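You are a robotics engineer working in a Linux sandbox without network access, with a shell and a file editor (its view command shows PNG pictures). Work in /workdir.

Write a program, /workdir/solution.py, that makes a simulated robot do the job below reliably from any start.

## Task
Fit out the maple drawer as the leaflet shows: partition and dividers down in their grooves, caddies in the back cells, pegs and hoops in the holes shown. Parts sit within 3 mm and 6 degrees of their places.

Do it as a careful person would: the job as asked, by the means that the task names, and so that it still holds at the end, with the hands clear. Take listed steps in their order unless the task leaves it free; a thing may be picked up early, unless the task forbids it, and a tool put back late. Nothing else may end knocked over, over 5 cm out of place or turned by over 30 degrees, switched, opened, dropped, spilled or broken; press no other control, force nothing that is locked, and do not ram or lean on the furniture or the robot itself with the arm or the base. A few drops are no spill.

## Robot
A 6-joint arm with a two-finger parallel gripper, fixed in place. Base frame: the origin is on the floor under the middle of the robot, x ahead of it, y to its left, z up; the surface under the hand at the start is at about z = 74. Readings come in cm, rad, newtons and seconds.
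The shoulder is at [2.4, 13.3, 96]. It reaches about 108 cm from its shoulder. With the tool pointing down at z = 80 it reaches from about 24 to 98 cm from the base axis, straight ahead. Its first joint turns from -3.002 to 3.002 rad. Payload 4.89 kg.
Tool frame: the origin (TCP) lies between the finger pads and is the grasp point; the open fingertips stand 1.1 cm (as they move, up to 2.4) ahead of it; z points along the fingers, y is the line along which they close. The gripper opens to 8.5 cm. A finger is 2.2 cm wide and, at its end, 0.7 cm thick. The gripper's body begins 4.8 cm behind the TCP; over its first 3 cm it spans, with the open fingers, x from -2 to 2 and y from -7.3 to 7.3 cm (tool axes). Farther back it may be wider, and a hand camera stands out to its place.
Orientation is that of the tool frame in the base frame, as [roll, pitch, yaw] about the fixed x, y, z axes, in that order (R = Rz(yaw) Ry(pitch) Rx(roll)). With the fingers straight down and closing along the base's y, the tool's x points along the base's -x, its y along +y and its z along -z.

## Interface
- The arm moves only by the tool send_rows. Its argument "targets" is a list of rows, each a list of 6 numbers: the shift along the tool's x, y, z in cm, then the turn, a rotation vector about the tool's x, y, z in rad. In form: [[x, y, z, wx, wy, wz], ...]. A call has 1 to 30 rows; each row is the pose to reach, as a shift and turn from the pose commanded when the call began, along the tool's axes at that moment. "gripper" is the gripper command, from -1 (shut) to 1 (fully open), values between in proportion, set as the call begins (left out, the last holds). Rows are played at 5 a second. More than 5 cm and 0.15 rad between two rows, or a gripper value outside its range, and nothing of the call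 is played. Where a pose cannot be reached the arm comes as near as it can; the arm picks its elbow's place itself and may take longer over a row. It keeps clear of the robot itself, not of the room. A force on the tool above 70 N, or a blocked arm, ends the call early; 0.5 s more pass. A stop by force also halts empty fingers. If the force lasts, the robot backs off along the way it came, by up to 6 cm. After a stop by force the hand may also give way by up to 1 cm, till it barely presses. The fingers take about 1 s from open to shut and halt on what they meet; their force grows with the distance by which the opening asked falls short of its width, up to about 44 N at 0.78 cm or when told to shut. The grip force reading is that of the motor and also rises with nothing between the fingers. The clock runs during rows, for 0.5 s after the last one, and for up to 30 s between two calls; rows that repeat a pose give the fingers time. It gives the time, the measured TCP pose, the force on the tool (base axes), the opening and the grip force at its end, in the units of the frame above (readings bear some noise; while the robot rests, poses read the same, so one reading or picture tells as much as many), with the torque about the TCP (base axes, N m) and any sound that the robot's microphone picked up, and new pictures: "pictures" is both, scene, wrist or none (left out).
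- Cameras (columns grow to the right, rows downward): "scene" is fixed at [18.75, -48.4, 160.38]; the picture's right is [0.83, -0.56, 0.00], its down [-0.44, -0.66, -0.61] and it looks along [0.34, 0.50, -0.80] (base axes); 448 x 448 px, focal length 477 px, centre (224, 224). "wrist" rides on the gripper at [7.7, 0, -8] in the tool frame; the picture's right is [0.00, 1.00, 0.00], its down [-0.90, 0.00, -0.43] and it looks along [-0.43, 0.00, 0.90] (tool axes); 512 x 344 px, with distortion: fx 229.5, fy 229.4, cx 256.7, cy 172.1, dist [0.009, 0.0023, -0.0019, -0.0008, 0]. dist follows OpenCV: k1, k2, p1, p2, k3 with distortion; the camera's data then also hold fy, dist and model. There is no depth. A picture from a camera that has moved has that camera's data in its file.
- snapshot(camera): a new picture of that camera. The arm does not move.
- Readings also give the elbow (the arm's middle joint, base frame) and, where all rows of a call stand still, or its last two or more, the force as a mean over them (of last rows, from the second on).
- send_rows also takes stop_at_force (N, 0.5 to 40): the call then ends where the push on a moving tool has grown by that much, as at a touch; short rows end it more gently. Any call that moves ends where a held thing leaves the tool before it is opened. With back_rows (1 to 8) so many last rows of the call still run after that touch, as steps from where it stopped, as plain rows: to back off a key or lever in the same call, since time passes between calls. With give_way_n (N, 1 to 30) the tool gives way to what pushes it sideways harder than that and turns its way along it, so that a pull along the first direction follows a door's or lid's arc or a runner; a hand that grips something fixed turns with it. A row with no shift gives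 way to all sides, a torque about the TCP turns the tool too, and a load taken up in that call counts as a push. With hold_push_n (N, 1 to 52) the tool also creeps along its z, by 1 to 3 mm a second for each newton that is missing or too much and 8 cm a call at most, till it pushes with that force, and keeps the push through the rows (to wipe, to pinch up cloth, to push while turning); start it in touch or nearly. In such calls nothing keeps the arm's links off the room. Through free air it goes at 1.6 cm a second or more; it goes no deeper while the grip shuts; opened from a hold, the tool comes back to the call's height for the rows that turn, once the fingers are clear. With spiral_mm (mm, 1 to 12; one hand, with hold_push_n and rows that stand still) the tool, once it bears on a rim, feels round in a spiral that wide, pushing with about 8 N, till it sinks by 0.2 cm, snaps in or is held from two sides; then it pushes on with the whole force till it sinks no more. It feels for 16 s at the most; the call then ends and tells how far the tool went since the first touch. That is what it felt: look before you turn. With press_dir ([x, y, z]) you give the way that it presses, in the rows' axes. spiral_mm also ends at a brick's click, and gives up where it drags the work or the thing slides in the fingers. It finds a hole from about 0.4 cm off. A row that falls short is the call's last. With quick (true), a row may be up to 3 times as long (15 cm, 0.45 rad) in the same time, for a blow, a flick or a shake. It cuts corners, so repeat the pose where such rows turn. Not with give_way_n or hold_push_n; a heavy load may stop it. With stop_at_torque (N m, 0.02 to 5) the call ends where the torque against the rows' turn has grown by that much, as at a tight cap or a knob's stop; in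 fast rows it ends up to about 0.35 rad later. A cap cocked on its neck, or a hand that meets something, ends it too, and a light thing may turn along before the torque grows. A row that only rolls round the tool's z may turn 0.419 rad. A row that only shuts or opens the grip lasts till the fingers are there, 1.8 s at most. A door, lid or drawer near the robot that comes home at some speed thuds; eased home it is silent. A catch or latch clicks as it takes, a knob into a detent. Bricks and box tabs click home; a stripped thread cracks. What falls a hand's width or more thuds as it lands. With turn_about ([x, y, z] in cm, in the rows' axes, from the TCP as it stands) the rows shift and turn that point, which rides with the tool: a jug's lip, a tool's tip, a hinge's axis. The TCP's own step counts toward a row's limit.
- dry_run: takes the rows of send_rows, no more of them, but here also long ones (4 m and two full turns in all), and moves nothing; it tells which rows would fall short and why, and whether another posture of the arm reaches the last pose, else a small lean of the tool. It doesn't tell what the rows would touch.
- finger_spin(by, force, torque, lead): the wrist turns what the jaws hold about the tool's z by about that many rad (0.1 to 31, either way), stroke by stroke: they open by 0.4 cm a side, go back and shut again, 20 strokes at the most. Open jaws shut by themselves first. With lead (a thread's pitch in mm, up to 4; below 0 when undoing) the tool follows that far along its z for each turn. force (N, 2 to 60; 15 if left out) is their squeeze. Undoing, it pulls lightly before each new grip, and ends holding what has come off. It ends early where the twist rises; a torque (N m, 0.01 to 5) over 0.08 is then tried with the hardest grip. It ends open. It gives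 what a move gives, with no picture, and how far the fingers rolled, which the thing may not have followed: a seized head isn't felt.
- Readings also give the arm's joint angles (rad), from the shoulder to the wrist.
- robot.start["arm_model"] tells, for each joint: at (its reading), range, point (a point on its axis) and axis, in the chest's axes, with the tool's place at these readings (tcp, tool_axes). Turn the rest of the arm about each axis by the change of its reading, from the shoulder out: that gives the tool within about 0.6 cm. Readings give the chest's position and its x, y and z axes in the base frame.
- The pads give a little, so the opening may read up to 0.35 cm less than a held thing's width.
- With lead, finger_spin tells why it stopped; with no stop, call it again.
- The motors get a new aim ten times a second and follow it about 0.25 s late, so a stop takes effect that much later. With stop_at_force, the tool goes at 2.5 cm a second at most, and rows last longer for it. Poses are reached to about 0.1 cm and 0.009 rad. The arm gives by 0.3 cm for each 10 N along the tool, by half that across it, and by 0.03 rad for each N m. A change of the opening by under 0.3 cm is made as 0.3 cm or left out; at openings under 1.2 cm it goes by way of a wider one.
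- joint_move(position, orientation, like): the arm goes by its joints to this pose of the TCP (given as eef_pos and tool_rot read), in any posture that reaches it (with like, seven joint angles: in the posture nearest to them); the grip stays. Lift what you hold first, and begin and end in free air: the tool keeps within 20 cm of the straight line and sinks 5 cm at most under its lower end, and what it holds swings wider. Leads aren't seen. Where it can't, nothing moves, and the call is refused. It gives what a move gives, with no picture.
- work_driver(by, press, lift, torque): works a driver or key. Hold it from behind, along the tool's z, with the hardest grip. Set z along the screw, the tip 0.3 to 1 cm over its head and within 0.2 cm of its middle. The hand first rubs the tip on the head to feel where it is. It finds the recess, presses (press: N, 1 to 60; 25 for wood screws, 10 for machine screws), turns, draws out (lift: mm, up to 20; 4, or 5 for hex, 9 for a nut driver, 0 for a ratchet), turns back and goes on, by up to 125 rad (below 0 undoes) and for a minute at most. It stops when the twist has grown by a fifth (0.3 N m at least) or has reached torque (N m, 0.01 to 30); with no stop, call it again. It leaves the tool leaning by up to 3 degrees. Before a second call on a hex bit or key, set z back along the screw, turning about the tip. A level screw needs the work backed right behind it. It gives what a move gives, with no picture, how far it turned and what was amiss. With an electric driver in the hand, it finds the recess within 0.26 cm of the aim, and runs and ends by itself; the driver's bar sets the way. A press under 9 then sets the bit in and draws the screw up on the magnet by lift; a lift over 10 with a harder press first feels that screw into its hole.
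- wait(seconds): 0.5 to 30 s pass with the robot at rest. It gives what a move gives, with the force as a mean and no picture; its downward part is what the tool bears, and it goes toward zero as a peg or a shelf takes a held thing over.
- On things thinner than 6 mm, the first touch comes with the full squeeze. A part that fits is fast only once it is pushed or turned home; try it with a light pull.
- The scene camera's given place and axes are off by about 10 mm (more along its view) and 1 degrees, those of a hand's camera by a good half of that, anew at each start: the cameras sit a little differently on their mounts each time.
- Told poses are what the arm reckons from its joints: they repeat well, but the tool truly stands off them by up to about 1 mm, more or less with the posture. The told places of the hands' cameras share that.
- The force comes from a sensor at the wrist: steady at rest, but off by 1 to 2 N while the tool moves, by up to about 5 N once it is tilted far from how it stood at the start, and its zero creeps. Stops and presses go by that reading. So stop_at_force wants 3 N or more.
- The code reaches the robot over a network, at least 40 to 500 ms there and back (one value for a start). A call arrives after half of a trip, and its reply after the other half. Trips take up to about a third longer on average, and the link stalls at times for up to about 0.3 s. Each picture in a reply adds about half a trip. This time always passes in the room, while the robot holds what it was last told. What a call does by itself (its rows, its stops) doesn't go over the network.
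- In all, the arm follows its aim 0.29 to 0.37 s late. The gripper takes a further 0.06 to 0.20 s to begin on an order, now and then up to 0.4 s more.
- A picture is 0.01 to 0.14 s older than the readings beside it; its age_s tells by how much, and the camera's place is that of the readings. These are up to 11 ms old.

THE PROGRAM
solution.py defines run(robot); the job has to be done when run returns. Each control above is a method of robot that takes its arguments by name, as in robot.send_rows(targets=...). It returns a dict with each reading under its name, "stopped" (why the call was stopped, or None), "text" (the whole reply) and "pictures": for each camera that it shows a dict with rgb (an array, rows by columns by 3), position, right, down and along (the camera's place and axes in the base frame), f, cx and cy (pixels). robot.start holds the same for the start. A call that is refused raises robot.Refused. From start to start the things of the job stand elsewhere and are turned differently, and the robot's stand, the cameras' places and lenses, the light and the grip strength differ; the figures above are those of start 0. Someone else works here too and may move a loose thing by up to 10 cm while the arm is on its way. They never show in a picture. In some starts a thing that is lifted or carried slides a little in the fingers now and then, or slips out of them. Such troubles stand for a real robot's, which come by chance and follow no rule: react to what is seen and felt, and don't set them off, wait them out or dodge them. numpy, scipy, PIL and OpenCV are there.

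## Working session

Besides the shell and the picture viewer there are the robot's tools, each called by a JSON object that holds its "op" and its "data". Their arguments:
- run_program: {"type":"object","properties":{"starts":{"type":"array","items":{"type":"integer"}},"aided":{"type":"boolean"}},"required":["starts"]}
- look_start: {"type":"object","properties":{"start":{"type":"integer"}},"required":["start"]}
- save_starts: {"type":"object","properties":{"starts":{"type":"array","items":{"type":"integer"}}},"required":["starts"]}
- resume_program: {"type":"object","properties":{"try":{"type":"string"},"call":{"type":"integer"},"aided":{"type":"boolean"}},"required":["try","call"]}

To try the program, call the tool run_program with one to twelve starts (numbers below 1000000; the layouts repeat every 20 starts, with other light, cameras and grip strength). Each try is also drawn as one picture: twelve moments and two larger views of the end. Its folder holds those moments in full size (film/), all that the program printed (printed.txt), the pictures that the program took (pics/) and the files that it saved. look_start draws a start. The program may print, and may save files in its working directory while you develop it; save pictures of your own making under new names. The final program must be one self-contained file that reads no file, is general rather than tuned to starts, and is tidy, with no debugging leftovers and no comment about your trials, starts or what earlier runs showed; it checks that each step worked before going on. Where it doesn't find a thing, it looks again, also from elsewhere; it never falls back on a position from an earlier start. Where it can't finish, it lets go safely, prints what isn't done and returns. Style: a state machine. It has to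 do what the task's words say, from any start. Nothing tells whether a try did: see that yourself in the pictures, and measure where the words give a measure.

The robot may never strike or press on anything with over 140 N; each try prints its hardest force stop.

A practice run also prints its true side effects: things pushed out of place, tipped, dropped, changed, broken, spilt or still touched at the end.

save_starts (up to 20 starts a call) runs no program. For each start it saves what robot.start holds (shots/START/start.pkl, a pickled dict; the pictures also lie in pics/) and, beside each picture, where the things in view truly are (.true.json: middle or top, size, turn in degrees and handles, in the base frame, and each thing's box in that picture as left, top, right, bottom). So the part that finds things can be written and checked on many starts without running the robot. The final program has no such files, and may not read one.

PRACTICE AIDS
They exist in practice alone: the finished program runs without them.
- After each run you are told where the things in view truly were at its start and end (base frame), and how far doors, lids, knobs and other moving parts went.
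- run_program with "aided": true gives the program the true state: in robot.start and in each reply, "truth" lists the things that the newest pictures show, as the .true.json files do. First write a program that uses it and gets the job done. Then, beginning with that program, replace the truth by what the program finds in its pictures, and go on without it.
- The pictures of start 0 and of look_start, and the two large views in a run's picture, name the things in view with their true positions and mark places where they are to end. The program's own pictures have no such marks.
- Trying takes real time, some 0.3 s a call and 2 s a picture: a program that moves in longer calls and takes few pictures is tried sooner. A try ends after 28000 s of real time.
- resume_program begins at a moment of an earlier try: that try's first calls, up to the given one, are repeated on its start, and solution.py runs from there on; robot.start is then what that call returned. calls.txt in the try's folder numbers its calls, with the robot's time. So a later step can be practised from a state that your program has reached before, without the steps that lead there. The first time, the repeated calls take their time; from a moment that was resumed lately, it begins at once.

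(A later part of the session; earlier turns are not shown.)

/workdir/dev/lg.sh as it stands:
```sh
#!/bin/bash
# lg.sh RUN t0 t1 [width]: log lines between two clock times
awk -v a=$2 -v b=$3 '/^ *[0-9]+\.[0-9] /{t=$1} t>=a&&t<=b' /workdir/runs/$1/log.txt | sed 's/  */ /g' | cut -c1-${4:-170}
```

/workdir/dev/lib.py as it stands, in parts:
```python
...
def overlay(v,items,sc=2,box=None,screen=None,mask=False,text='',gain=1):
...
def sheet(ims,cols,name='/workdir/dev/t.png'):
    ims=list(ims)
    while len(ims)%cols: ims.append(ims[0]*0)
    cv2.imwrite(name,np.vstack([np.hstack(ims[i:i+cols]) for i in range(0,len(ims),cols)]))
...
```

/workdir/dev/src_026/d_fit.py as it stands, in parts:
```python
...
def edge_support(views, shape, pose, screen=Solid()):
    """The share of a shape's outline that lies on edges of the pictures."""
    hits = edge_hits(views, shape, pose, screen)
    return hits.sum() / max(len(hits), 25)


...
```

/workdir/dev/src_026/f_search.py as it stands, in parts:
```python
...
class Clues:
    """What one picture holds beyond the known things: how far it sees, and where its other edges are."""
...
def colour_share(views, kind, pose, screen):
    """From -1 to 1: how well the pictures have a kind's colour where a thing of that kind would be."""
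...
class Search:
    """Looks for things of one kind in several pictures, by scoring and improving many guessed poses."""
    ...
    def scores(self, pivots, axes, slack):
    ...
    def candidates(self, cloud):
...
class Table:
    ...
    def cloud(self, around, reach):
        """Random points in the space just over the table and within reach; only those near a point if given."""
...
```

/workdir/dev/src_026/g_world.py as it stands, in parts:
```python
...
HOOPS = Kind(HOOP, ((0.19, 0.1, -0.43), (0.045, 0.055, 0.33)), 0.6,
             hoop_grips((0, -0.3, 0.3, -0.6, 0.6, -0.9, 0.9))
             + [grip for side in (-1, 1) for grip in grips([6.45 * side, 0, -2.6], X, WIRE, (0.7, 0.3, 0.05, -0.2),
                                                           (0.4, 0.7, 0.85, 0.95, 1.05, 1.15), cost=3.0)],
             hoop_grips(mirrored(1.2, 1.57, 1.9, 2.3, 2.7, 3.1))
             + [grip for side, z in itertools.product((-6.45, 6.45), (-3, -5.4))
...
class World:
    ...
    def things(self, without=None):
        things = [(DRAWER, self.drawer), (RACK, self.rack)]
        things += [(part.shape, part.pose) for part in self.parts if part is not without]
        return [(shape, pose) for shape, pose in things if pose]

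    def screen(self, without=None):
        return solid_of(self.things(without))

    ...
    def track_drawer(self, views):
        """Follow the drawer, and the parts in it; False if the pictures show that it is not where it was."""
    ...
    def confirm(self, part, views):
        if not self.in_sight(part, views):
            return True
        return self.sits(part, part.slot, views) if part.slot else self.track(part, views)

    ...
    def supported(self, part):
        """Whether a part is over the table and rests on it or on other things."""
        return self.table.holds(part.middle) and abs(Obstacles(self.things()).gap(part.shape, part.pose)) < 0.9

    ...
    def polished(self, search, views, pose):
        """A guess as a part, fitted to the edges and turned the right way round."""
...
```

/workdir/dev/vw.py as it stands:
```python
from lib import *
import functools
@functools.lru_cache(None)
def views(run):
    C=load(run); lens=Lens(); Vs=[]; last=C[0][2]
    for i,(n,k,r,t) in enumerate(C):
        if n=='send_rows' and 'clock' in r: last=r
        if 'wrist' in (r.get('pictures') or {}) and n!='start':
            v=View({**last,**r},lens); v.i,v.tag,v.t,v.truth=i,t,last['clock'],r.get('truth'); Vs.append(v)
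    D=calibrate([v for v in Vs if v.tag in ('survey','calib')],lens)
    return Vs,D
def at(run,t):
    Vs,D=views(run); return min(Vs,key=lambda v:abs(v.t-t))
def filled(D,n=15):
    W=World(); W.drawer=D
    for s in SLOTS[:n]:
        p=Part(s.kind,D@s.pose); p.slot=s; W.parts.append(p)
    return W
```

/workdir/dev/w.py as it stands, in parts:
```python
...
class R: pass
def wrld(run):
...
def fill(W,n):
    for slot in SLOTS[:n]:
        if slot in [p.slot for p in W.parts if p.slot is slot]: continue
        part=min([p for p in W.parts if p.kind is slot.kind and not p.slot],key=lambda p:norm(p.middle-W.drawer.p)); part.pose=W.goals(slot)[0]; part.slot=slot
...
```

```bash
cd /workdir; cat src/h_plan.py
```

```text
# ------------------------------------------------------------------------------ planning

HOVER, WIDEST = 6.5, 8.5
SIGHT = np.array([-0.3, 0.0, 0.954])
Plan = collections.namedtuple("Plan", "cost part grip pick opening aside", defaults=[None] * 5)
Shove = collections.namedtuple("Shove", "part start end drags")


def fits_round(shape, grip, opening):
    """Whether the hand stays clear of the shape that it is to grip, both open and till it is nearly shut on it."""
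    def gap(hand):
        return min(shape.solid.distance(grip.tool(hand.skin)).min(),
                   hand.solid.distance(grip.tool.local(shape.skin)).min())

    return gap(hand_shape(round(opening, 1))) > 0.15 and gap(hand_shape(round(grip.width + 0.3, 1))) > -0.05


def remembered(items):
    """An iterator whose copies share what has been worked out once."""
    return itertools.tee(items, 1)[0]


class Planner:
    """Chooses grips and ways that the arm reaches and that keep clear of things; with a slack, less strictly."""

    def __init__(self, arm, world, slack=0.0):
        self.arm, self.world, self.slack = arm, world, slack

    def bolder(self):
        return Planner(self.arm, self.world, 0.3)

    def untried(self, tool):
        """Whether a pose puts the fingers elsewhere than where they have been in vain."""
        return not any(norm(tool.p - other.p) < 1.2 and np.abs(np.diag(tool.R.T @ other.R)).min() > 0.98
                       for other in self.world.blocked)

    def strain(self, tool, lift):
        """How far the wrist has to roll for a pose of the tool; infinite if the arm cannot work there."""
        if not all(self.arm.reaches(pose, 0.7 - self.slack) for pose in (tool, tool.backed(HOVER), tool.raised(lift))):
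            return np.inf
        return 0.04 * self.arm.posture(tool)[1] ** 2

    def crowding(self, tool, widths, obstacles):
        """How near the hand comes to things at a pose and on its way there; infinite if it would touch."""
        gap = np.inf
        for width, back in [(width, 0) for width in widths] + [(max(widths), back) for back in (2, 4.3, HOVER)]:
            gap = min(gap, obstacles.gap(hand_shape(round(width, 1)), tool.backed(back)))
            if gap < 0.1 - self.slack:
                return np.inf
        wrist = self.arm.wrist_points(tool)
        if min(obstacles.solid.distance(wrist).min(), wrist[:, 2].min() - TABLE_Z) < 7.5 - 2 * self.slack:
            return np.inf
        return 1.5 * max(1.2 - gap, 0) ** 2

    def best_tool(self, tools, widths, obstacles, lift, bound):
        """The cost and the pose of the best of these tool poses, if it costs less than the bound."""
        best = bound, None
        leans = np.arccos(np.clip([-tool.R[2, 2] for tool in tools], -1, 1))
        costs = 2 * leans ** 2 + 0.5 * leans + [0.08 * (3 - np.sum(tool.R * self.arm.aim.R)) for tool in tools]
        for index in np.argsort(costs):
            tool, cost = tools[index], costs[index]
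            if cost < best[0] and leans[index] < 1.3 + self.slack / 4:
                cost += self.strain(tool, lift)
                cost += self.crowding(tool, widths, obstacles) if cost < best[0] else 0
                best = (cost, tool) if cost < best[0] else best
        return best

    def place(self, part, hold, width, goals, obstacles=None, bound=np.inf):
        """The cost and the tool's pose for putting a part, held this way, on the best of the goals."""
        tools = [goal @ hold.inverse() for goal in goals]
        tools = [tool for tool in tools if tool.R[2] @ CAMERA_ON_TOOL > 3 - 3 * self.slack]
        obstacles = obstacles or Obstacles(self.world.things(part))
        return self.best_tool(tools, [min(width + 1, WIDEST)], obstacles, part.kind.entry + 2, bound)

    def take(self, part, pose, grip, obstacles, bound=np.inf):
        """The best plan for closing the fingers on a part in a pose with a given grip; or None."""
        best, tools = Plan(bound), list(filter(self.untried, (pose @ way @ grip.tool for way in part.kind.sames)))
        if not tools or sum(width == grip.width and norm(place - pose(part.shape.middle)) < 3
                            for place, width in self.world.failures) > 2:
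            return None
        for spare, extra in ((2.0, 0.0), (1.1, 0.8)):
            opening, least = min(grip.width + spare, WIDEST), grip.cost + extra
            if least < best.cost:
                cost, tool = self.best_tool(tools, [opening, grip.width], obstacles, 3, best.cost - least)
                if tool and fits_round(part.shape, grip, opening):
                    best = Plan(least + cost, part, grip, tool, opening)
        return best if best.part else None

    def pick(self, part, goals, grips, pose=None):
        """The best plan for taking a part, as it is or from another pose, to one of the goals; or None."""
        best, obstacles = Plan(np.inf), Obstacles(self.world.things(part))
        for grip in grips:
            plan = grip.cost < best.cost and self.take(part, pose or part.pose, grip, obstacles, best.cost)
            if plan:
                cost, end = self.place(part, grip.tool.inverse(), grip.width, goals, obstacles, best.cost - plan.cost)
                best = plan._replace(cost=plan.cost + cost) if end else best
        return best if best.part else None

    def berths(self, part):
        """Poses in the places that parts came from: as supplied, and for a board in the rack also on its end."""
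        shape, others = part.shape, Obstacles(self.world.things(part)[2:])
        slots = [slot for owner, slot in self.world.berths if abs(owner.size[1] - shape.size[1]) < 0.1]
        upright = [shape.lying(axes) for axes in HALF_TURNS[:2]]
        if part.kind not in BOARDS:
            poses = [slot @ pose for slot in slots for pose in upright]
            return [pose for pose in poses if others.gap(shape, pose.raised(1.8)) > 0.7], []
        slots = sorted(slots, key=lambda slot: -others.gap(shape, slot.raised(1) @ upright[0]))[:1]
        on_end = [shape.lying(QUARTER_TURNS[3] @ axes).shifted(end * X) for axes in HALF_TURNS for end in (-6.4, 6.4)]
        return [[slot @ pose for slot in slots for pose in poses if others.gap(shape, slot @ pose) > 0.7]
                for poses in (upright, on_end)]

    def clearings(self, part, lies):
        """Poses of a part that lies in one of these ways, at the two places with the most room around them."""
        table, obstacles, poses = self.world.table, Obstacles(self.world.things(part)), []
        points = table.points[np.abs(norm((table.points - self.arm.shoulder)[..., :2]) - 60) < 17]
        room = np.minimum(0.7 * table.room(points), obstacles.solid.distance(points + 0.5 * UP))
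        for _ in range(2):
            point = points[room.argmax()]
            room[norm(points - point) < 20] = 0
            poses += [level(*point, yaw) @ part.shape.lying(axes) for axes in lies for yaw in np.arange(8) * np.pi / 4]
        return [pose for pose in poses if obstacles.gap(part.shape, pose.raised(1.0)) > 0.95
                and table.room(pose(part.shape.skin)).min() > 2]

    def asides(self, part):
        """Yields lists of poses to put a part down in: one move from its slot, two moves, flat, as it is."""
        kind, (upright, on_end), clearings = part.kind, self.berths(part), self.clearings(part, part.kind.lies)

        def leading_to(ends, grips, poses):
            return [pose @ way for pose in poses if ends and self.pick(part, ends, grips, pose) for way in kind.sames]

        goals, ready = self.world.goals(self.world.next_slot(part)), []
        for poses in (upright, on_end if kind in BOARDS else clearings):
            poses = leading_to(goals, kind.grips, poses)
            ready += poses
            yield poses
        yield on_end if kind in BOARDS else leading_to(ready, kind.all_grips, clearings * (kind is not PEGS))
        yield [pose @ way for pose in clearings for way in kind.sames]
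        yield self.clearings(part, [part.pose.R])

    def open_grips(self, part, pose):
        """The grips with which the fingers get round a part in a pose."""
        obstacles = Obstacles(self.world.things(part))
        return (grip for grip in part.kind.all_grips if self.take(part, pose, grip, obstacles))

    def detour(self, part, asides, pose=None):
        """A plan for putting a part aside, as it is or from another pose; or None."""
        grips = list(self.open_grips(part, pose or part.pose))
        for poses in copy.copy(asides) if grips else []:
            plan = poses and self.pick(part, poses, grips, pose)
            if plan:
                return plan._replace(aside=poses)
        return None

    def slides(self, part, way, things=None):
        """Whether a part can go this way without pressing into what it touches or meeting anything else."""
        for thing in self.world.things(part) if things is None else things:
            obstacle = Obstacles([thing], -np.inf)
            gaps = [obstacle.gap(part.shape, part.pose.shifted(shift)) for shift in spaced(0 * way, way, 0.6)]
            if min(gaps) < (0.4 if gaps[0] > 0.7 else min(gaps[0], 0) - 0.25):
                return False
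        return True

    def neighbours(self, part):
        """The caddies, hoops and pegs near a part that may be moved for its sake, the nearest first."""
        gaps = {other: other.shape.solid.distance(other.pose.local(part.pose(part.shape.skin))).min()
                for other in self.world.parts if other.kind in (CADDIES, HOOPS, PEGS) and other is not part
                and (self.world.in_drawer(part) or not other.slot)}
        return [other for other in sorted(gaps, key=gaps.get) if gaps[other] < 9]

    def put_away(self, others, part):
        """A plan for putting one of the others aside, the first that can be, well clear of a part; or None."""
        near = Obstacles([(part.shape, part.pose)], -np.inf)

        def asides(other):
            return ([pose for pose in poses if near.gap(other.shape, pose) > 5] for poses in self.asides(other))

        return next(filter(None, (self.detour(other, remembered(asides(other))) for other in others)), None)

    def make_room(self, part, method):
        """A plan for putting aside a neighbour, so that a method of the planner will work for the part; or None."""
        near = self.neighbours(part)
        for count in range(len(near)):
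            if method(Planner(self.arm, self.world.without(near[:count + 1]))):
                return self.put_away(near[count::-1], part)
        return None

    def passes(self, start, end, obstacles):
        """Whether the shut hand can go straight from one pose to another."""
        return all(self.strain(pose, 0) + self.crowding(pose, [0.0], obstacles) < np.inf
                   for pose in [start] + self.arm.between(start, end, 1.5, 1))

    def roll(self, part, way):
        """A plan for rolling a flat peg this way, as far as the fingertips stay on it; or None."""
        obstacles, axis = Obstacles(self.world.things(part)), part.pose.R[:, 2]
        for behind, lean, shift, half in itertools.product((1.9, 1.3, 0.8), (0, 0.15, 0.3), (0, -1.5, 1.5), (0, np.pi)):
            tilt = turn(lean * cross(UP, way))
            touch = Frame(part.pose(PEG.pivot) + shift * axis + tilt @ ((1.1 - behind) * way + 0.98 * UP),
                          tilt @ hand_axes(np.arctan2(way[1], way[0]) + half)).backed(tip_reach(0))
            end = touch.shifted(2 * (behind - 0.15) * way)
            if self.passes(touch, end, obstacles):
                return self.slides(part, way) and Shove(part, touch.backed(1.2), end.backed(1.2), True)
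        return None

    def roll_free(self, part):
        """A plan for rolling a flat peg toward the nearest place where the fingers can get round it; or None."""
        if part.kind is not PEGS or abs(part.pose.R[2, 2]) > 0.15:
            return None
        bare, ahead = Planner(self.arm, self.world.without(self.neighbours(part))), unit(cross(part.pose.R[:, 2], UP))
        ways = (side * length * ahead for length in np.arange(1.0, 10.0) for side in (-1, 1))
        way = next((unit(way) for way in ways
                    if bare.slides(part, way) and next(bare.open_grips(part, part.pose.shifted(way)), None)), None)
        if way is None:
            return None
        return self.roll(part, way) or self.make_room(part, lambda planner: planner.roll(part, way))

    def stroke(self, part, way, drags):
        """A plan for moving a part this way with the shut fingers, pushing from behind or dragging from above."""
        obstacles, alone = Obstacles(self.world.things(part)), Obstacles([(part.shape, part.pose)])
        hand, heading, toward = hand_shape(0.0), np.arctan2(way[1], way[0]), -UP if drags else unit(way)
        middle, standing = part.pose(part.shape.pivot), part.kind in BOARDS and abs(part.pose.R[2, 2]) > 0.8
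        depths = [0] if drags else [0.7, 0.2, -1.6] if standing else [0.7, 0.2]
        quarters = (0, 2, 1, 3) if drags and standing else (1, 3, 0, 2)
        for aside, lean, depth, quarter in itertools.product((0, 0.5, -0.5), (0, 0.28, -0.28), depths, quarters):
            axes = turn(lean * toward) @ hand_axes(heading + quarter * np.pi / 2)
            tool = Frame(middle + aside * unit(cross(UP, way)), axes).backed(tip_reach(0) - depth)
            poses = (tool.shifted(-back * toward) for back in np.arange(16, -0.3, -0.3))
            touch = next((pose for pose in poses if alone.gap(hand, pose) < 0.1), None)
            start = touch and touch.shifted(-1.2 * toward)
            if start and self.untried(start) and self.passes(start, touch.shifted(way), obstacles):
                return Shove(part, start, touch.shifted(way), drags)
        return None

    def climb(self, part):
        """A plan for dragging a board that lies tilted against something low up onto it; or None."""
        upward = part.pose.R[:, 2] * np.sign(part.pose.R[2, 2])
        if part.kind in BOARDS and 0.3 < upward[2] < 0.8 and self.slides(part, 3 * upward):
            return self.stroke(part, 4 * upward, True)
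        return None

    def shoves(self, part):
        """Yields plans for moving a part along the ground, each with the pose that it leads to."""
        longest = part.pose.R[:, part.shape.size.argmax()]
        flat = part.kind in BOARDS and abs(part.pose.R[2, 1]) > 0.55
        for eighths, length in itertools.product(((0, 4), (2, 6, 1, 3, 5, 7)), (6.0, 9.5, 13.0)):
            for eighth in eighths:
                way = length * spin(np.arctan2(longest[1], longest[0]) + eighth * np.pi / 4) @ X
                if self.world.table.room(part.middle[None] + way)[0] > 7 and self.slides(part, way):
                    drags = flat or part.kind in BOARDS and eighth in (0, 4)
                    shove = self.stroke(part, way, False) or drags and self.stroke(part, way, True)
                    if shove:
                        yield shove, part.pose.shifted(way)

    def options(self, part):
        """Yields a plan for a part, or None, for each way of getting at it, from the simplest on."""
        slot, asides, shoves = self.world.next_slot(part), remembered(self.asides(part)), remembered(self.shoves(part))
        above = (other for other in self.neighbours(part) if not self.slides(part, 8 * UP, [(other.shape, other.pose)]))
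        yield part.askew and self.put_away(above, part)
        yield slot is self.world.empty_slots()[0] and self.pick(part, self.world.goals(slot), part.kind.grips)
        yield self.detour(part, asides)
        yield next((shove for shove, pose in copy.copy(shoves) if self.detour(part, asides, pose)), None)
        yield self.make_room(part, lambda planner: planner.detour(part, asides))
        yield self.roll_free(part)
        yield self.bolder().detour(part, asides)
        others = [shove for shove, _ in shoves]
        yield self.climb(part) or others and others[RANDOM.integers(len(others))]

    def plan(self, parts):
        """The simplest plan for one of these parts. Those in the drawer come first, those under others last."""
        def urgency(part):
            return not self.world.in_drawer(part), not self.slides(part, 6 * UP)

        def distance(part):
            return norm(part.middle - self.world.drawer(self.world.next_slot(part).pose.p))

        parts = sorted(parts, key=lambda part: (urgency(part), not part.askew, distance(part)))
        for _, group in itertools.groupby(parts, urgency):
            group = list(group)  #dev
            for rank, plans in enumerate(itertools.zip_longest(*map(self.options, group))):
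                log("   chose", rank, *["%s %s %s" % (p.middle, p.pose.R[2], bool(q)) for p, q in zip(group, plans) if q or rank and p.askew])  #dev
                if any(plans):
                    return next(filter(None, plans))
        return None

    def uprighting(self, hoop):
        """Tool poses that stand a held hoop up about its feet, so that its free leg cannot sag; if there is room."""
        axis, obstacles = hoop.pose.R[:, 2], Obstacles(self.world.things(hoop))
        poses = [hinged(hoop.pose(HOOP.foot), swing * unit(cross(axis, UP))).raised(0.8) @ self.arm.aim
                 for swing in np.linspace(0, angle(axis, UP), 16)]
        return poses * all(self.strain(pose, 0) + self.crowding(pose, [WIRE], obstacles) < np.inf for pose in poses)

    def route(self, end, held=None):
        """Waypoints that take the hand, and a part in it, over everything to a pose."""
        start, obstacles = self.arm.aim, Obstacles(self.world.things(held))
        body = np.concatenate([hand_shape(width).skin for width in (0.0, WIDEST)])
        if held:
            body = np.concatenate([body, self.arm.pose.local(held.pose(held.shape.skin))])
        height = min(start.p[2], end.p[2])
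        for _ in range(4):
            over = [self.arm.drawn_in(pose.at_height(max(height, pose.p[2]))) for pose in (start, end)]
            path = [over[0]] + self.arm.between(*over, 2.0, 0.1)
            rises = [pose.p[2] + obstacles.rise(pose(body)) + 2.6 for pose in path]
            if all(rise < pose.p[2] + 0.3 for rise, pose in zip(rises, path)):
                break
            height = max(rises)
        return over

    def viewpoint(self, eye, target, yaw):
        """A pose of the tool that puts the camera at the eye, or as near as it gets, looking at the target."""
        inward = unit((self.arm.shoulder - eye) * [1, 1, 0])
        for way in range(0, 60, 2):
            place, axes = eye + way * inward, hand_axes(yaw)
            sight, wanted = axes @ SIGHT, unit(target - place)
            axes = turn(unit(cross(sight, wanted)) * angle(sight, wanted)) @ axes
            pose = Frame(place - axes @ CAMERA_ON_TOOL, axes)
            if self.arm.reaches(pose, 1.5):
                return pose
        return None
```

```bash
cd /workdir/dev; export OMP_NUM_THREADS=1 OPENBLAS_NUM_THREADS=1; cat > f2.py <<'E'
from w import *
run=sys.argv[1]; t0,t1=map(float,sys.argv[2:4]); n=int(sys.argv[4]); pt=np.array([*map(float,sys.argv[5:7]),74.])
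W,P=wrld(run); Vs,D=views(run); fill(W,n)
V=[v for v in Vs if t0<v.t<t1]
for v in V: v.lens=W.lens
W.track_drawer(V)
for p in list(W.parts):
    if not W.confirm(p,V): W.parts.remove(p); print('removed',nm(p),p.middle)
kind=HOOPS
for rep in range(2):
    t=time.time()
    s=Search([Clues(v,W.things()) for v in V],kind,True); c=s.candidates(W.table.cloud(pt,112)); t1_=time.time()
    ps=[W.polished(s,V,p) for p in c]
    print('t',t1_-t,time.time()-t1_)
    for p,q in zip(c,ps): print(p(kind.shape.middle),p.R[2],'%.2f'%edge_support(V,kind.shape,p,W.screen()), '%.2f'%s.scores(p(kind.shape.pivot)[None],p.R[None],0.2)[0], q and (q.middle,q.pose.R[2],round(edge_support(V,kind.shape,q.pose,W.screen()),2),round(float(colour_share(V,kind,q.pose,W.screen())),2),W.supported(q)))
sheet([overlay(v,[(kind.shape,p) for p in c[:3]],sc=1,gain=1.3) for v in V],2)
sheet([np.uint8(np.dstack([(np.float32(n)+1)*127]*3)) for n in s.news],2,'/workdir/dev/t1.png')
E
python f2.py 026_start193 834 852 10 70 -44 | grep -v "track\|sits\| or \|pin"
```

```text
   drawer edges [-0.01  0.   -0.2 ] sup 0.84 n 2729 [24, 15, 24, 0, 6, 12, 0, 24, 24] [ 0.    0.   -0.11]
  find leaflet False 0.82,0.64/0.0 0.72,0.67/0.0 0.60,0.56/0.0 0.50,0.80/0.0
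  find board False 0.75,0.71/0.0 0.75,0.66/0.0 0.46,0.63/0.0 0.44,0.53/0.0
  find partition False 0.71,0.76/0.0 0.46,0.52/0.0 0.35,0.67/0.0 0.45,0.42/0.0
  find long False 0.77,0.74/0.0 0.75,0.68/0.0 0.46,0.34/0.0 0.34,0.46/0.0
  find long False 0.75,0.68/0.0 0.34,0.46/0.0
  find cross False 0.83,0.64/0.0 0.70,0.67/0.0 0.70,0.66/0.0 0.59,0.56/0.0
  find cross False 0.70,0.67/0.0 0.70,0.66/0.0 0.50,0.55/0.0 0.40,0.30/0.0
  find caddy False 0.70,0.81/0.0 0.70,0.78/0.0 0.68,0.70/0.0 0.47,0.77/0.0
  find caddy False 0.70,0.78/0.0 0.68,0.70/0.0 0.42,0.63/0.0 0.36,0.68/0.0
  find caddy False 0.68,0.70/0.0
  find hoop False 0.72,0.92/0.0 0.63,0.98/0.0 0.68,0.85/0.0 0.34,0.43/0.0
  find hoop False 0.71,0.85/0.0 0.63,0.98/0.0 0.34,0.43/0.0
  find hoop False 0.66,0.98/0.0 0.34,0.43/0.0
  find peg False 0.85,0.95/0.0 0.85,0.84/0.0 0.79,0.87/0.0 0.81,0.81/0.0
  find peg False 0.85,0.84/0.0 0.79,0.87/0.0 0.81,0.81/0.0 0.46,0.91/0.0
  find peg False 0.79,0.87/0.0 0.81,0.81/0.0 0.46,0.91/0.0 0.32,0.27/0.0
  find peg False 0.81,0.81/0.0 0.46,0.91/0.0 0.32,0.27/0.0
   drawer edges [-0.   -0.02 -3.08] sup 0.84 n 253 [1, 0, 0, 3] 
removed hoop [76.24 -0.47 79.77]
removed hoop [ 81.04 -23.96  79.01]
t 2.0419838428497314 2.254284381866455
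[ 69.85 -42.34  75.24] [0.02 1.   0.01] 0.35 6.92 (array([ 69.81, -42.2 ,  74.77]), array([ 0.  ,  1.  , -0.02]), np.float64(0.62), 0.98, np.True_)
[ 70.32 -41.79  76.92] [ 0.02 -0.82 -0.57] 0.34 5.70 (array([ 69.8 , -42.25,  74.32]), array([-0.07,  1.  ,  0.04]), np.float64(0.62), 0.97, np.False_)
[ 71.4  -40.57  78.3 ] [-0.01  0.36 -0.93] 0.35 5.11 (array([ 73.41, -38.66,  71.23]), array([ 0.  , -0.37,  0.93]), np.float64(0.41), 0.99, np.False_)
[ 72.95 -38.94  78.37] [ 0.05  0.24 -0.97] 0.25 4.47 None
[ 74.29 -37.2   77.  ] [ 0.14  0.81 -0.58] 0.26 4.08 None
[ 71.51 -39.43  78.58] [ 0.24 -0.1  -0.97] 0.21 3.67 None
[ 74.91 -36.98  75.97] [-0.24  0.94 -0.24] 0.18 3.42 None
[ 69.45 -61.82  78.99] [-0.06 -0.69 -0.73] 0.05 2.86 None
[ 75.24 -63.07  77.53] [ 0.2  -0.86 -0.47] 0.08 2.79 None
[ 68.3  -61.04  78.88] [ 0.43  0.84 -0.33] 0.09 2.69 None
[ 75.39 -64.1   76.23] [-0.2   0.94 -0.26] 0.12 2.65 None
[ 73.7  -62.92  77.59] [ 0.    0.67 -0.74] 0.09 2.63 None
t 1.7434661388397217 1.433387279510498
[ 69.8  -41.98  74.83] [ 0.    1.   -0.03] 0.38 7.34 (array([ 69.81, -42.2 ,  74.77]), array([ 0.  ,  1.  , -0.02]), np.float64(0.61), 0.98, np.True_)
[ 71.47 -40.27  78.22] [-0.03  0.31 -0.95] 0.33 5.05 (array([ 71.94, -40.16,  71.06]), array([-0.01, -0.2 ,  0.98]), np.float64(0.45), 0.99, np.False_)
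[ 74.12 -37.23  77.11] [ 0.2   0.76 -0.62] 0.24 4.26 None
[ 73.57 -39.73  78.45] [-0.24  0.19 -0.95] 0.22 4.08 None
[ 74.55 -37.97  77.47] [ 0.09 -0.74 -0.67] 0.25 3.89 None
[ 68.11 -63.92  76.56] [-0.18 -0.92 -0.34] 0.11 2.76 None
[ 69.14 -61.28  79.66] [ 0.14  0.69 -0.71] 0.09 2.71 None
[ 67.68 -64.92  75.02] [ 0.1   0.99 -0.06] 0.14 2.69 None
[ 68.34 -61.83  77.94] [ 0.43  0.87 -0.26] 0.09 2.68 None
[ 70.54 -63.91  80.23] [-0.66 -0.05 -0.75] 0.10 2.68 None
[ 70.33 -61.69  78.82] [-0.15  0.56 -0.82] 0.09 2.66 None
[ 74.85 -63.65  77.17] [ 0.3  -0.95 -0.01] 0.11 2.56 None
```

View /workdir/dev/t.png

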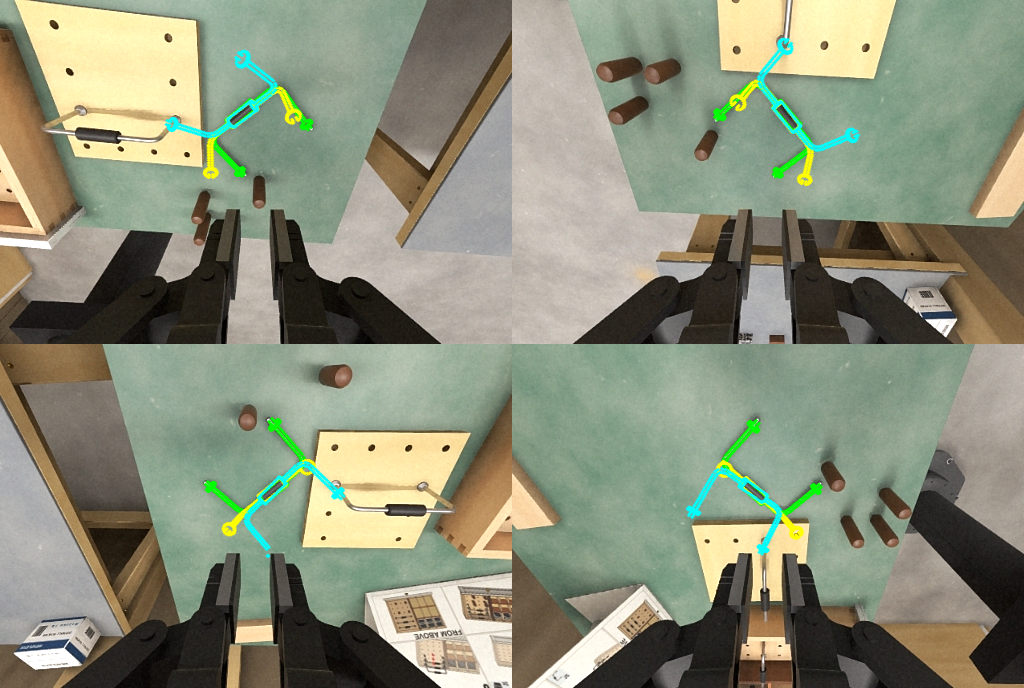

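```bash
cd /workdir; dev/lg.sh 026_start193 380 800 150 | grep -v "drawer edges\|track board\|track leaflet\|track peg\| pin \| or sup\|sits cross\|sits long\|sits part\|sits caddy\|held\| off \|swivel" | head -130
```

```text
 383.2 centre caddy [75.9 25.89 82.9 ] w 1.21
 383.2 release caddy [75.9 25.89 82.9 ] w 1.21
 387.5 choose caddy [75.85 25.94 90.4 ] w 2.16
 chose 0
 chose 1 [ 76.04 -23.95 79.02] [0. 0. 1.] True [ 81.04 -23.96 79.01] [-0. 0. 1.] True [ 71.04 -23.96 79. ] [ 0. -0. 1.] True
 387.5 approach hoop [75.85 25.94 90.4 ] w 2.16
 plan cost 0.28 grip [0. 0. 1.02] lean 0.00 open 3.4299999999999997 roll 1.06
 track hoop sup 0.65 col 0.91 n 160 step [-0.05 -0.04 0. ] 0.018 err [0. 0. 0.]
 393.9 grasp hoop [ 76.11 -23.97 90.28] w 3.37
 at pick [-0. -0.01 0.04 0.99 0.51 0.85] 
 track hoop sup 0.72 col 0.63 n 146 step [ 0.05 0.05 -0.01] 0.030 err [0. 0. 0.]
 closed 1.45 step [ 0.04 0.03 0.06 -0. -0. -0.03]
 401.6 carry hoop [ 76.01 -23.98 83.77] w 1.45
 DROPPED hoop [76.18 -0.51 93.07] 7 6
 LOSE [76.18 -0.51 93.07] None None
 409.9 search hoop [76.18 -0.51 93.07] w 0.0
 track hoop sup 0.76 col 0.72 n 721 step [-0.04 0.03 0.02] 0.001 err [0. 0. 0.]
 track hoop sup 0.68 col 0.89 n 549 step [-0.03 0.01 0.01] 0.002 err [0. 0. 0.]
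 find hoop False 0.37,0.45/0.0 0.41,0.21/0.0
 find hoop False 0.42,0.21/0.0
 find hoop True 0.65,0.91/0.0* 0.64,0.91/0.0* 0.64,0.87/0.0* 0.38,0.87/0.0*
 428.5 choose hoop [78.08 -9.48 98.91] w 0.0
 chose 0
 chose 1 [ 71. -23.93 79.02] [ 0. -0. 1.] True [ 81.01 -23.95 79.02] [-0. 0. 1.] True
 428.5 approach hoop [78.08 -9.48 98.91] w 0.0
 plan cost 0.34 grip [0. 0. 1.02] lean 0.00 open 3.4299999999999997 roll -2.12
 track hoop sup 0.63 col 0.84 n 152 step [0.03 0.02 0. ] 0.007 err [0. 0. 0.]
 444.4 grasp hoop [ 71.01 -23.95 90.26] w 3.4
 at pick [ 0.04 0.05 -0. 2.94 1.98 0.36] 
 track hoop sup 0.71 col -0.63 n 139 step [0. 0.02 0.01] 0.005 err [0. 0. 0.]
 closed 1.45 step [ 0.02 0.06 -0.01 0.01 0. 0. ]
 452.4 carry hoop [ 71.09 -23.88 83.76] w 1.45
 456.8 align hoop [72.21 -0.21 94.49] w 1.45
 461.0 insert hoop [72.31 -0.18 86.56] w 1.39
 down -0.14 [0.02 0. ] [0.1 0.2 0.1] [-0.03, -0.02, -0.01] stopped in row 3: the force on the tool changed by
 467.2 centre hoop [72.35 -0.24 84.45] w 1.39
 467.2 release hoop [72.35 -0.24 84.45] w 1.39
 sits hoop sup 0.70 col 0.79 [-0.03 -0.04 -0.05]
 471.1 choose hoop [72.33 -0.22 91.94] w 2.4
 chose 0
 chose 1 [ 81.01 -23.95 79.02] [-0. 0. 1.] True
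 471.1 approach hoop [72.33 -0.22 91.94] w 2.4
 plan cost 0.29 grip [0. 0. 1.02] lean 0.00 open 3.4299999999999997 roll -2.05
 track hoop sup 0.60 col 0.92 n 154 step [0.04 0.04 0. ] 0.014 err [0. 0. 0.]
 476.4 grasp hoop [ 81.03 -23.9 90.25] w 3.4
 at pick [-0.01 0.01 -0.02 4.69 1.53 4.22] 
 track hoop sup 0.73 col -0.72 n 143 step [-0.04 0.03 0.01] 0.025 err [0. 0. 0.]
 closed 1.45 step [-0.04 0.04 -0.03 -0. 0. -0.02]
 484.2 carry hoop [ 81.04 -23.92 83.73] w 1.45
 DROPPED hoop [70.08 -3.47 95.87] 5 7
 LOSE [70.08 -3.47 95.87] None None
 493.1 search hoop [70.08 -3.47 95.87] w 0.0
 sits hoop sup 0.37 col -0.62 [ 0.03 0.1 -0.07]
 sits hoop sup 0.36 col -0.27 [-0.05 -0.16 0.23]
 find hoop False 0.34,0.62/0.0
 find hoop False 0.35,0.62/0.0 0.40,0.06/0.0
 find hoop True 0.55,0.91/0.0* 0.60,0.72/0.0* 0.60,0.72/0.0* 0.53,0.88/0.0*
 find hoop True 0.55,0.88/0.0* 0.60,0.72/0.0* 0.60,0.72/0.0* 0.44,0.88/0.0*
 find hoop True 0.63,0.72/0.0* 0.63,0.72/0.0* 0.38,0.74/0.0*
 510.8 choose hoop [76.26 -5.58 98.93] w 0.0
 chose 0
 chose 1 [76.6 -0.47 79.78] [ 0. -0.1 0.99] True
 510.8 approach hoop [76.26 -5.58 98.93] w 0.0
 plan cost 2.59 grip [0. 0. 1.02] lean 0.10 open 3.4299999999999997 roll 1.42
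 track hoop sup 0.57 col 0.95 n 158 step [-0. 0. -0.] 0.003 err [0. 0. 0.]
 527.0 grasp hoop [77.74 -0.49 90.95] w 3.4
 at pick [-0.03 -0.01 -0.02 4.69 0.01 -1.82] 
 track hoop sup 0.49 col 0.65 n 139 step [ 0.01 0.02 -0.03] 0.004 err [0. 0. 0.]
 closed 1.45 step [-0.01 -0. 0.01 0. -0. -0. ]
 535.2 carry hoop [77.07 -0.45 84.47] w 1.45
 538.8 align hoop [76.29 -0.46 95.45] w 1.39
 546.7 insert hoop [76.24 -0.23 86.66] w 1.39
 down 0.69 [0. 0.02] [0.3 0.3 0.6] [-0.06, 0.01, 0.01] stopped in row 10: the force on the tool changed b
 searched 0.63 [-0.02 0.07] [-0.4 2.8 3.3] [-0.11, 0.03, -0.03] 
 down 0.56 [0.02 0.13] [ 1.4 2.3 -0.4] [-0.07, -0.16, -0.06] stopped in row 2: the force on the tool changed by
 searched 0.60 [-0.08 0.04] [-0.4 7.1 4.1] [0.04, 0.04, -0.09] 
 down 0.56 [0.05 0.06] [ 1.5 1.3 -0.6] [0.01, -0.1, -0.05] stopped in row 3: the force on the tool changed by
 searched 0.49 [-0.13 0.16] [0.3 6. 3.9] [0.02, 0.14, -0.17] 
 down 0.43 [-0.02 0.19] [ 1.4 1.7 -0.4] [-0.14, -0.11, -0.05] stopped in row 3: the force on the tool changed by
 pins True [-0.02 -0.07 0.31] [-0.05 -0.07 0.53]
 580.5 align hoop [76.18 -0.08 89.55] w 1.39
 584.9 insert hoop [76.25 -0.26 86.75] w 1.39
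 down 0.49 [ 0.03 -0.04] [0.3 0.4 0.9] [-0.11, -0.11, 0.15] stopped in row 10: the force on the tool changed b
 searched 0.33 [-0.04 -0.01] [ 0.6 0.4 -0.3] [0.0, 0.05, 0.23] 
 down -0.19 [-0.03 -0.03] [-0.1 -0.7 -0.6] [0.01, -0.03, 0.23] stopped in row 3: the force on the tool changed by
 pins True [-0.5 -0.92 -0.89] [-0.32 -0.89 0.18]
 601.2 align hoop [76.23 -0.29 89.61] w 1.45
 605.4 insert hoop [76.2 -0.2 86.73] w 1.39
 down 0.56 [0.02 0.01] [0.1 0.6 0.5] [-0.1, -0.05, -0.02] stopped in row 10: the force on the tool changed b
 searched 0.49 [-0.04 0.09] [-0.2 2.8 3.4] [-0.03, 0.01, 0.0] 
 down 0.43 [0.07 0.13] [1.3 1.6 0.3] [-0.07, -0.11, -0.03] stopped in row 3: the force on the tool changed by
 searched 0.44 [-0.04 0.13] [-1.8 4.6 3.2] [0.06, 0.02, -0.05] 
 down 0.43 [-0.04 0.13] [1.4 1.7 0. ] [-0.17, -0.14, -0.05] stopped in row 3: the force on the tool changed by
 searched 0.34 [-0.06 0.2 ] [-1.1 7.4 4.2] [0.0, 0.13, -0.21] 
 down 0.29 [0.04 0.22] [1.2 1. 0.4] [-0.06, -0.14, -0.04] stopped in row 3: the force on the tool changed by
 pins True [-0.05 -0.04 0.12] [-0.18 -0.03 0.43]
 637.8 carry hoop [76.29 -0.1 89.54] w 1.39
 642.3 align hoop [ 71.05 -23.99 95.84] w 1.39
 650.2 insert hoop [ 71.09 -23.87 85.84] w 1.39
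 down -0.14 [ 0.01 -0.01] [ 0.3 -0.4 -0.7] [-0.09, 0.07, 0.01] stopped in row 3: the force on the tool changed by
 pins True [0.07 0.09 0.01] [ 0.09 0.09 -0.2 ]
 656.9 centre hoop [ 71.01 -23.87 83.66] w 1.39
 656.9 release hoop [ 71.01 -23.87 83.66] w 1.39
 track hoop sup 0.60 col 0.99 n 160 step [-0.06 0.07 -0. ] 0.025 err [0. 0. 0.]
 662.4 choose hoop [ 71. -24.16 91.27] w 2.4
 662.4 review hoop [ 71. -24.16 91.27] w 2.4
 track hoop sup 0.75 col 0.66 n 623 step [0.03 0.08 0. ] 0.010 err [0. 0. 0.]
 track hoop sup 0.37 col 0.75 n 715 step [-0. -0.02 -0. ] 0.009 err [0. 0. 0.]
 track hoop sup 0.62 col 0.78 n 829 step [ 0.01 -0.01 0. ] 0.004 err [0. 0. 0.]
 681.3 choose hoop [ 78.9 -4.3 101.73] w 2.4
 chose 0
 chose 1 [73.15 -7.19 79.43] [-0.17 0.23 0.96] False
 chose 2 [73.15 -7.19 79.43] [-0.17 0.23 0.96] True
 681.3 approach hoop [ 78.9 -4.3 101.73] w 2.4
 plan cost 8.32 grip [-6.45 1.35 -1. ] lean 0.49 open 2.6 roll 0.16
 track hoop sup 0.47 col 0.98 n 225 step [-0. -0.09 -0.28] 0.076 err [0. 0. 0.]
 692.6 grasp hoop [78.79 -5.11 89.17] w 2.4
 at pick [-0.06 -0.04 0.03 0.44 1. -0.88] 
 track hoop sup 0.52 col 0.78 n 119 step [ 0.02 -0.02 -0.04] 0.052 err [0. 0. 0.]
 closed 0.59 step [ 0.1 -0.01 0.12 0.02 -0.04 -0.03]
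 701.2 carry hoop [76.69 -2.51 83.41] w 0.59
 711.4 align hoop [ 79.53 -30.44 94.69] w 0.59
 719.3 insert hoop [ 79.47 -30.24 83.83] w 0.59
 down 0.98 [0.06 0. ] [-0.1 -0.9 -0.5] [-0.01, -0.08, 0.08] stopped in row 8: the force on the tool changed by
 searched 0.97 [-0.14 0.04] [-1.4 -0.2 3.2] [-0.03, -0.01, 0.04] 
 down 0.96 [-0.09 0. ] [ 0.3 -0.2 -0.7] [-0.03, -0.02, 0.04] stopped in row 4: the force on the tool changed by
 searched 0.99 [-0.04 -0.06] [-0.8 -0.4 2.8] [-0.01, 0.0, 0.07] 
 down 0.92 [ 0.12 -0.08] [-0.1 -0.7 -0.8] [0.03, -0.09, 0.07] stopped in row 3: the force on the tool changed by
 searched 0.85 [-0.02 0.02] [-0.7 -1. 1.6] [0.05, -0.04, 0.1] 
 down 0.74 [0.02 0.05] [-0.7 -0.6 -0.8] [-0.01, -0.09, 0.06] stopped in row 3: the force on the tool changed by
```

```bash
cd /workdir/dev; cat rp.py rec.py tail.py fake.py; grep -n "RANDOM" ../src/a_base.py; du -sh ../runs; df -h /workdir | tail -1; ls ../runs | cut -c1-3 | uniq -c | tail -14
```

```text
from sim import *
lib.LOG=open('/dev/null','w')
def state(run,n,p,R_):
    W,P=wrld(run); W.berths+=[(HOOP,q.pose@Frame(HOOP.foot)) for q in W.parts if q.kind is HOOPS]; fill(W,n); slot=SLOTS[n]
    part=min([q for q in W.parts if q.kind is slot.kind and not q.slot],key=lambda q:norm(q.middle-W.drawer.p))
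    part.pose=part.kind.squared(Frame(p,R_)); part.views=[1]; P.arm.aim=Frame(part.middle+22*UP,hand_axes(0.5))
    return W,P,part,slot
def lean(t): return '%.2f'%angle(t.R[:,2],-UP)
def where(W,part): return '%s %s'%(W.drawer.local(part.middle).round(1),part.pose.R[2].round(1))
def recover(W,P,main,slot,steps=14):
    out=[]; seen=0
    for step in range(steps):
        if W.seated(main.pose,W.next_slot(main)): return True,out+['seated']
        first=W.empty_slots()[0]
        k=main.kind if W.in_drawer(main) else first.kind; parts=[q for q in W.parts if q.kind is k and not q.slot]
        pl=P.plan(parts)
        if not pl: return False,out+['NONE']
        part=pl.part; tag='' if part is main else '<%s>'%nm(part); sl=W.next_slot(part); seen+=part is main
        if isinstance(pl,Shove):
            w=(pl.end.p-pl.start.p)*[1,1,0]; w=w-1.2*unit(w)*(not pl.drags); w=w/2 if part.kind is PEGS and pl.drags else w
            for k in range(6): part.pose=fall(W,part,part.pose.shifted(w/6+0.05*UP),T=0.3)
            part.pose=part.kind.squared(part.pose); out.append('shove%s %s'%(w[:2].round(),where(W,part)))
        else:
            aside=pl.aside; hold=pl.grip.tool.inverse()
            c_,e=P.place(part,hold,pl.grip.width,aside or W.goals(sl)); part.pose=e@hold; P.arm.aim=e; part.slot=None if aside else sl; part.views=[]
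            (part is main or aside) and out.append(tag+'%s w%.1f c%.1f %s>%s'%('aside' if aside else 'direct',pl.grip.width,pl.cost,lean(pl.pick),lean(e))+(' '+where(W,part) if aside else ''))
            if not aside and part is main: return True,out
            part.pose=part.kind.squared(part.pose)
        if seen>5: break
    return False,out+['LOOP']
if __name__=='__main__':
    S=pickle.load(open('cache/drops%s.pkl'%sys.argv[1],'rb')); sel=sys.argv[2]
    idx=eval(sel,dict(S=S,range=range,len=len))
    for i in idx:
        W,P,part,slot=state(*S[i]); t=time.time(); w0=where(W,part); ok,out=recover(W,P,part,slot)
        print('ok ' if ok else 'BAD',i,S[i][0][-3:],S[i][1],nm(part),w0,'|',' | '.join(out),'t%.0f'%(time.time()-t),flush=True)
import pickle,glob,os
def load(key):
    run=key if os.path.isdir(key) else sorted(glob.glob(f'/workdir/runs/*{key}*'))[-1]
    if os.path.exists(run+'/calls.pkl'): return pickle.load(open(run+'/calls.pkl','rb'))
    out=[]
    for name in sorted(glob.glob(run+'/calls*.pks')):
        f=open(name,'rb')
        while True:
            try: out.append(pickle.load(f))
            except Exception: break
    return out


# ---- development only
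import pickle, time, traceback
class Recorder:
    def __init__(s, robot):
        s._r = robot; s.start = robot.start; s.Refused = robot.Refused; s.tag = ""; s.n = -1
        s.k = 0; s.f = open("calls0.pks", "wb"); s.put("start", {}, robot.start)
    def put(s, name, kw, r):
        if s.f.tell() > 3e7: s.k += 1; s.f = open("calls%d.pks" % s.k, "wb")
        s.n += 1; pickle.dump((name, kw, r, s.tag), s.f); s.f.flush()
    def __getattr__(s, name):
        f = getattr(s._r, name)
        def call(**kw):
            try:
                r = f(**kw)
            except Exception as e:
                s.put(name, kw, {"refused": str(e)}); raise
            s.put(name, kw, r); return r
        return call
_run = run
def run(robot):
    try:
        _run(Recorder(robot))
    except Exception:
        print(traceback.format_exc()[-900:])
# replays a recorded try's replies into the current program (for checking it offline)
import sys,os; sys.path[:0]=['/workdir/dev']
from lib import *
C=load(sys.argv[1])
class R:
    class Refused(Exception): pass
    def __init__(s): s.start=C[0][2]; s.n=0
    def __getattr__(s,name):
        def call(**kw):
            s.n+=1
            if s.n>=len(C) or C[s.n][0]!=name: print('DIVERGED at',s.n,name); sys.exit()
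            return C[s.n][2]
        return call
run(R())
22:RANDOM = np.random.default_rng(1)
9.0G	../runs
/dev/vda        252G   11G   71G  14% /
     12 013
      2 014
     12 015
      1 016
      1 017
      4 018
     12 019
      6 020
      8 021
     12 022
      8 023
      6 024
     12 025
      6 026
```

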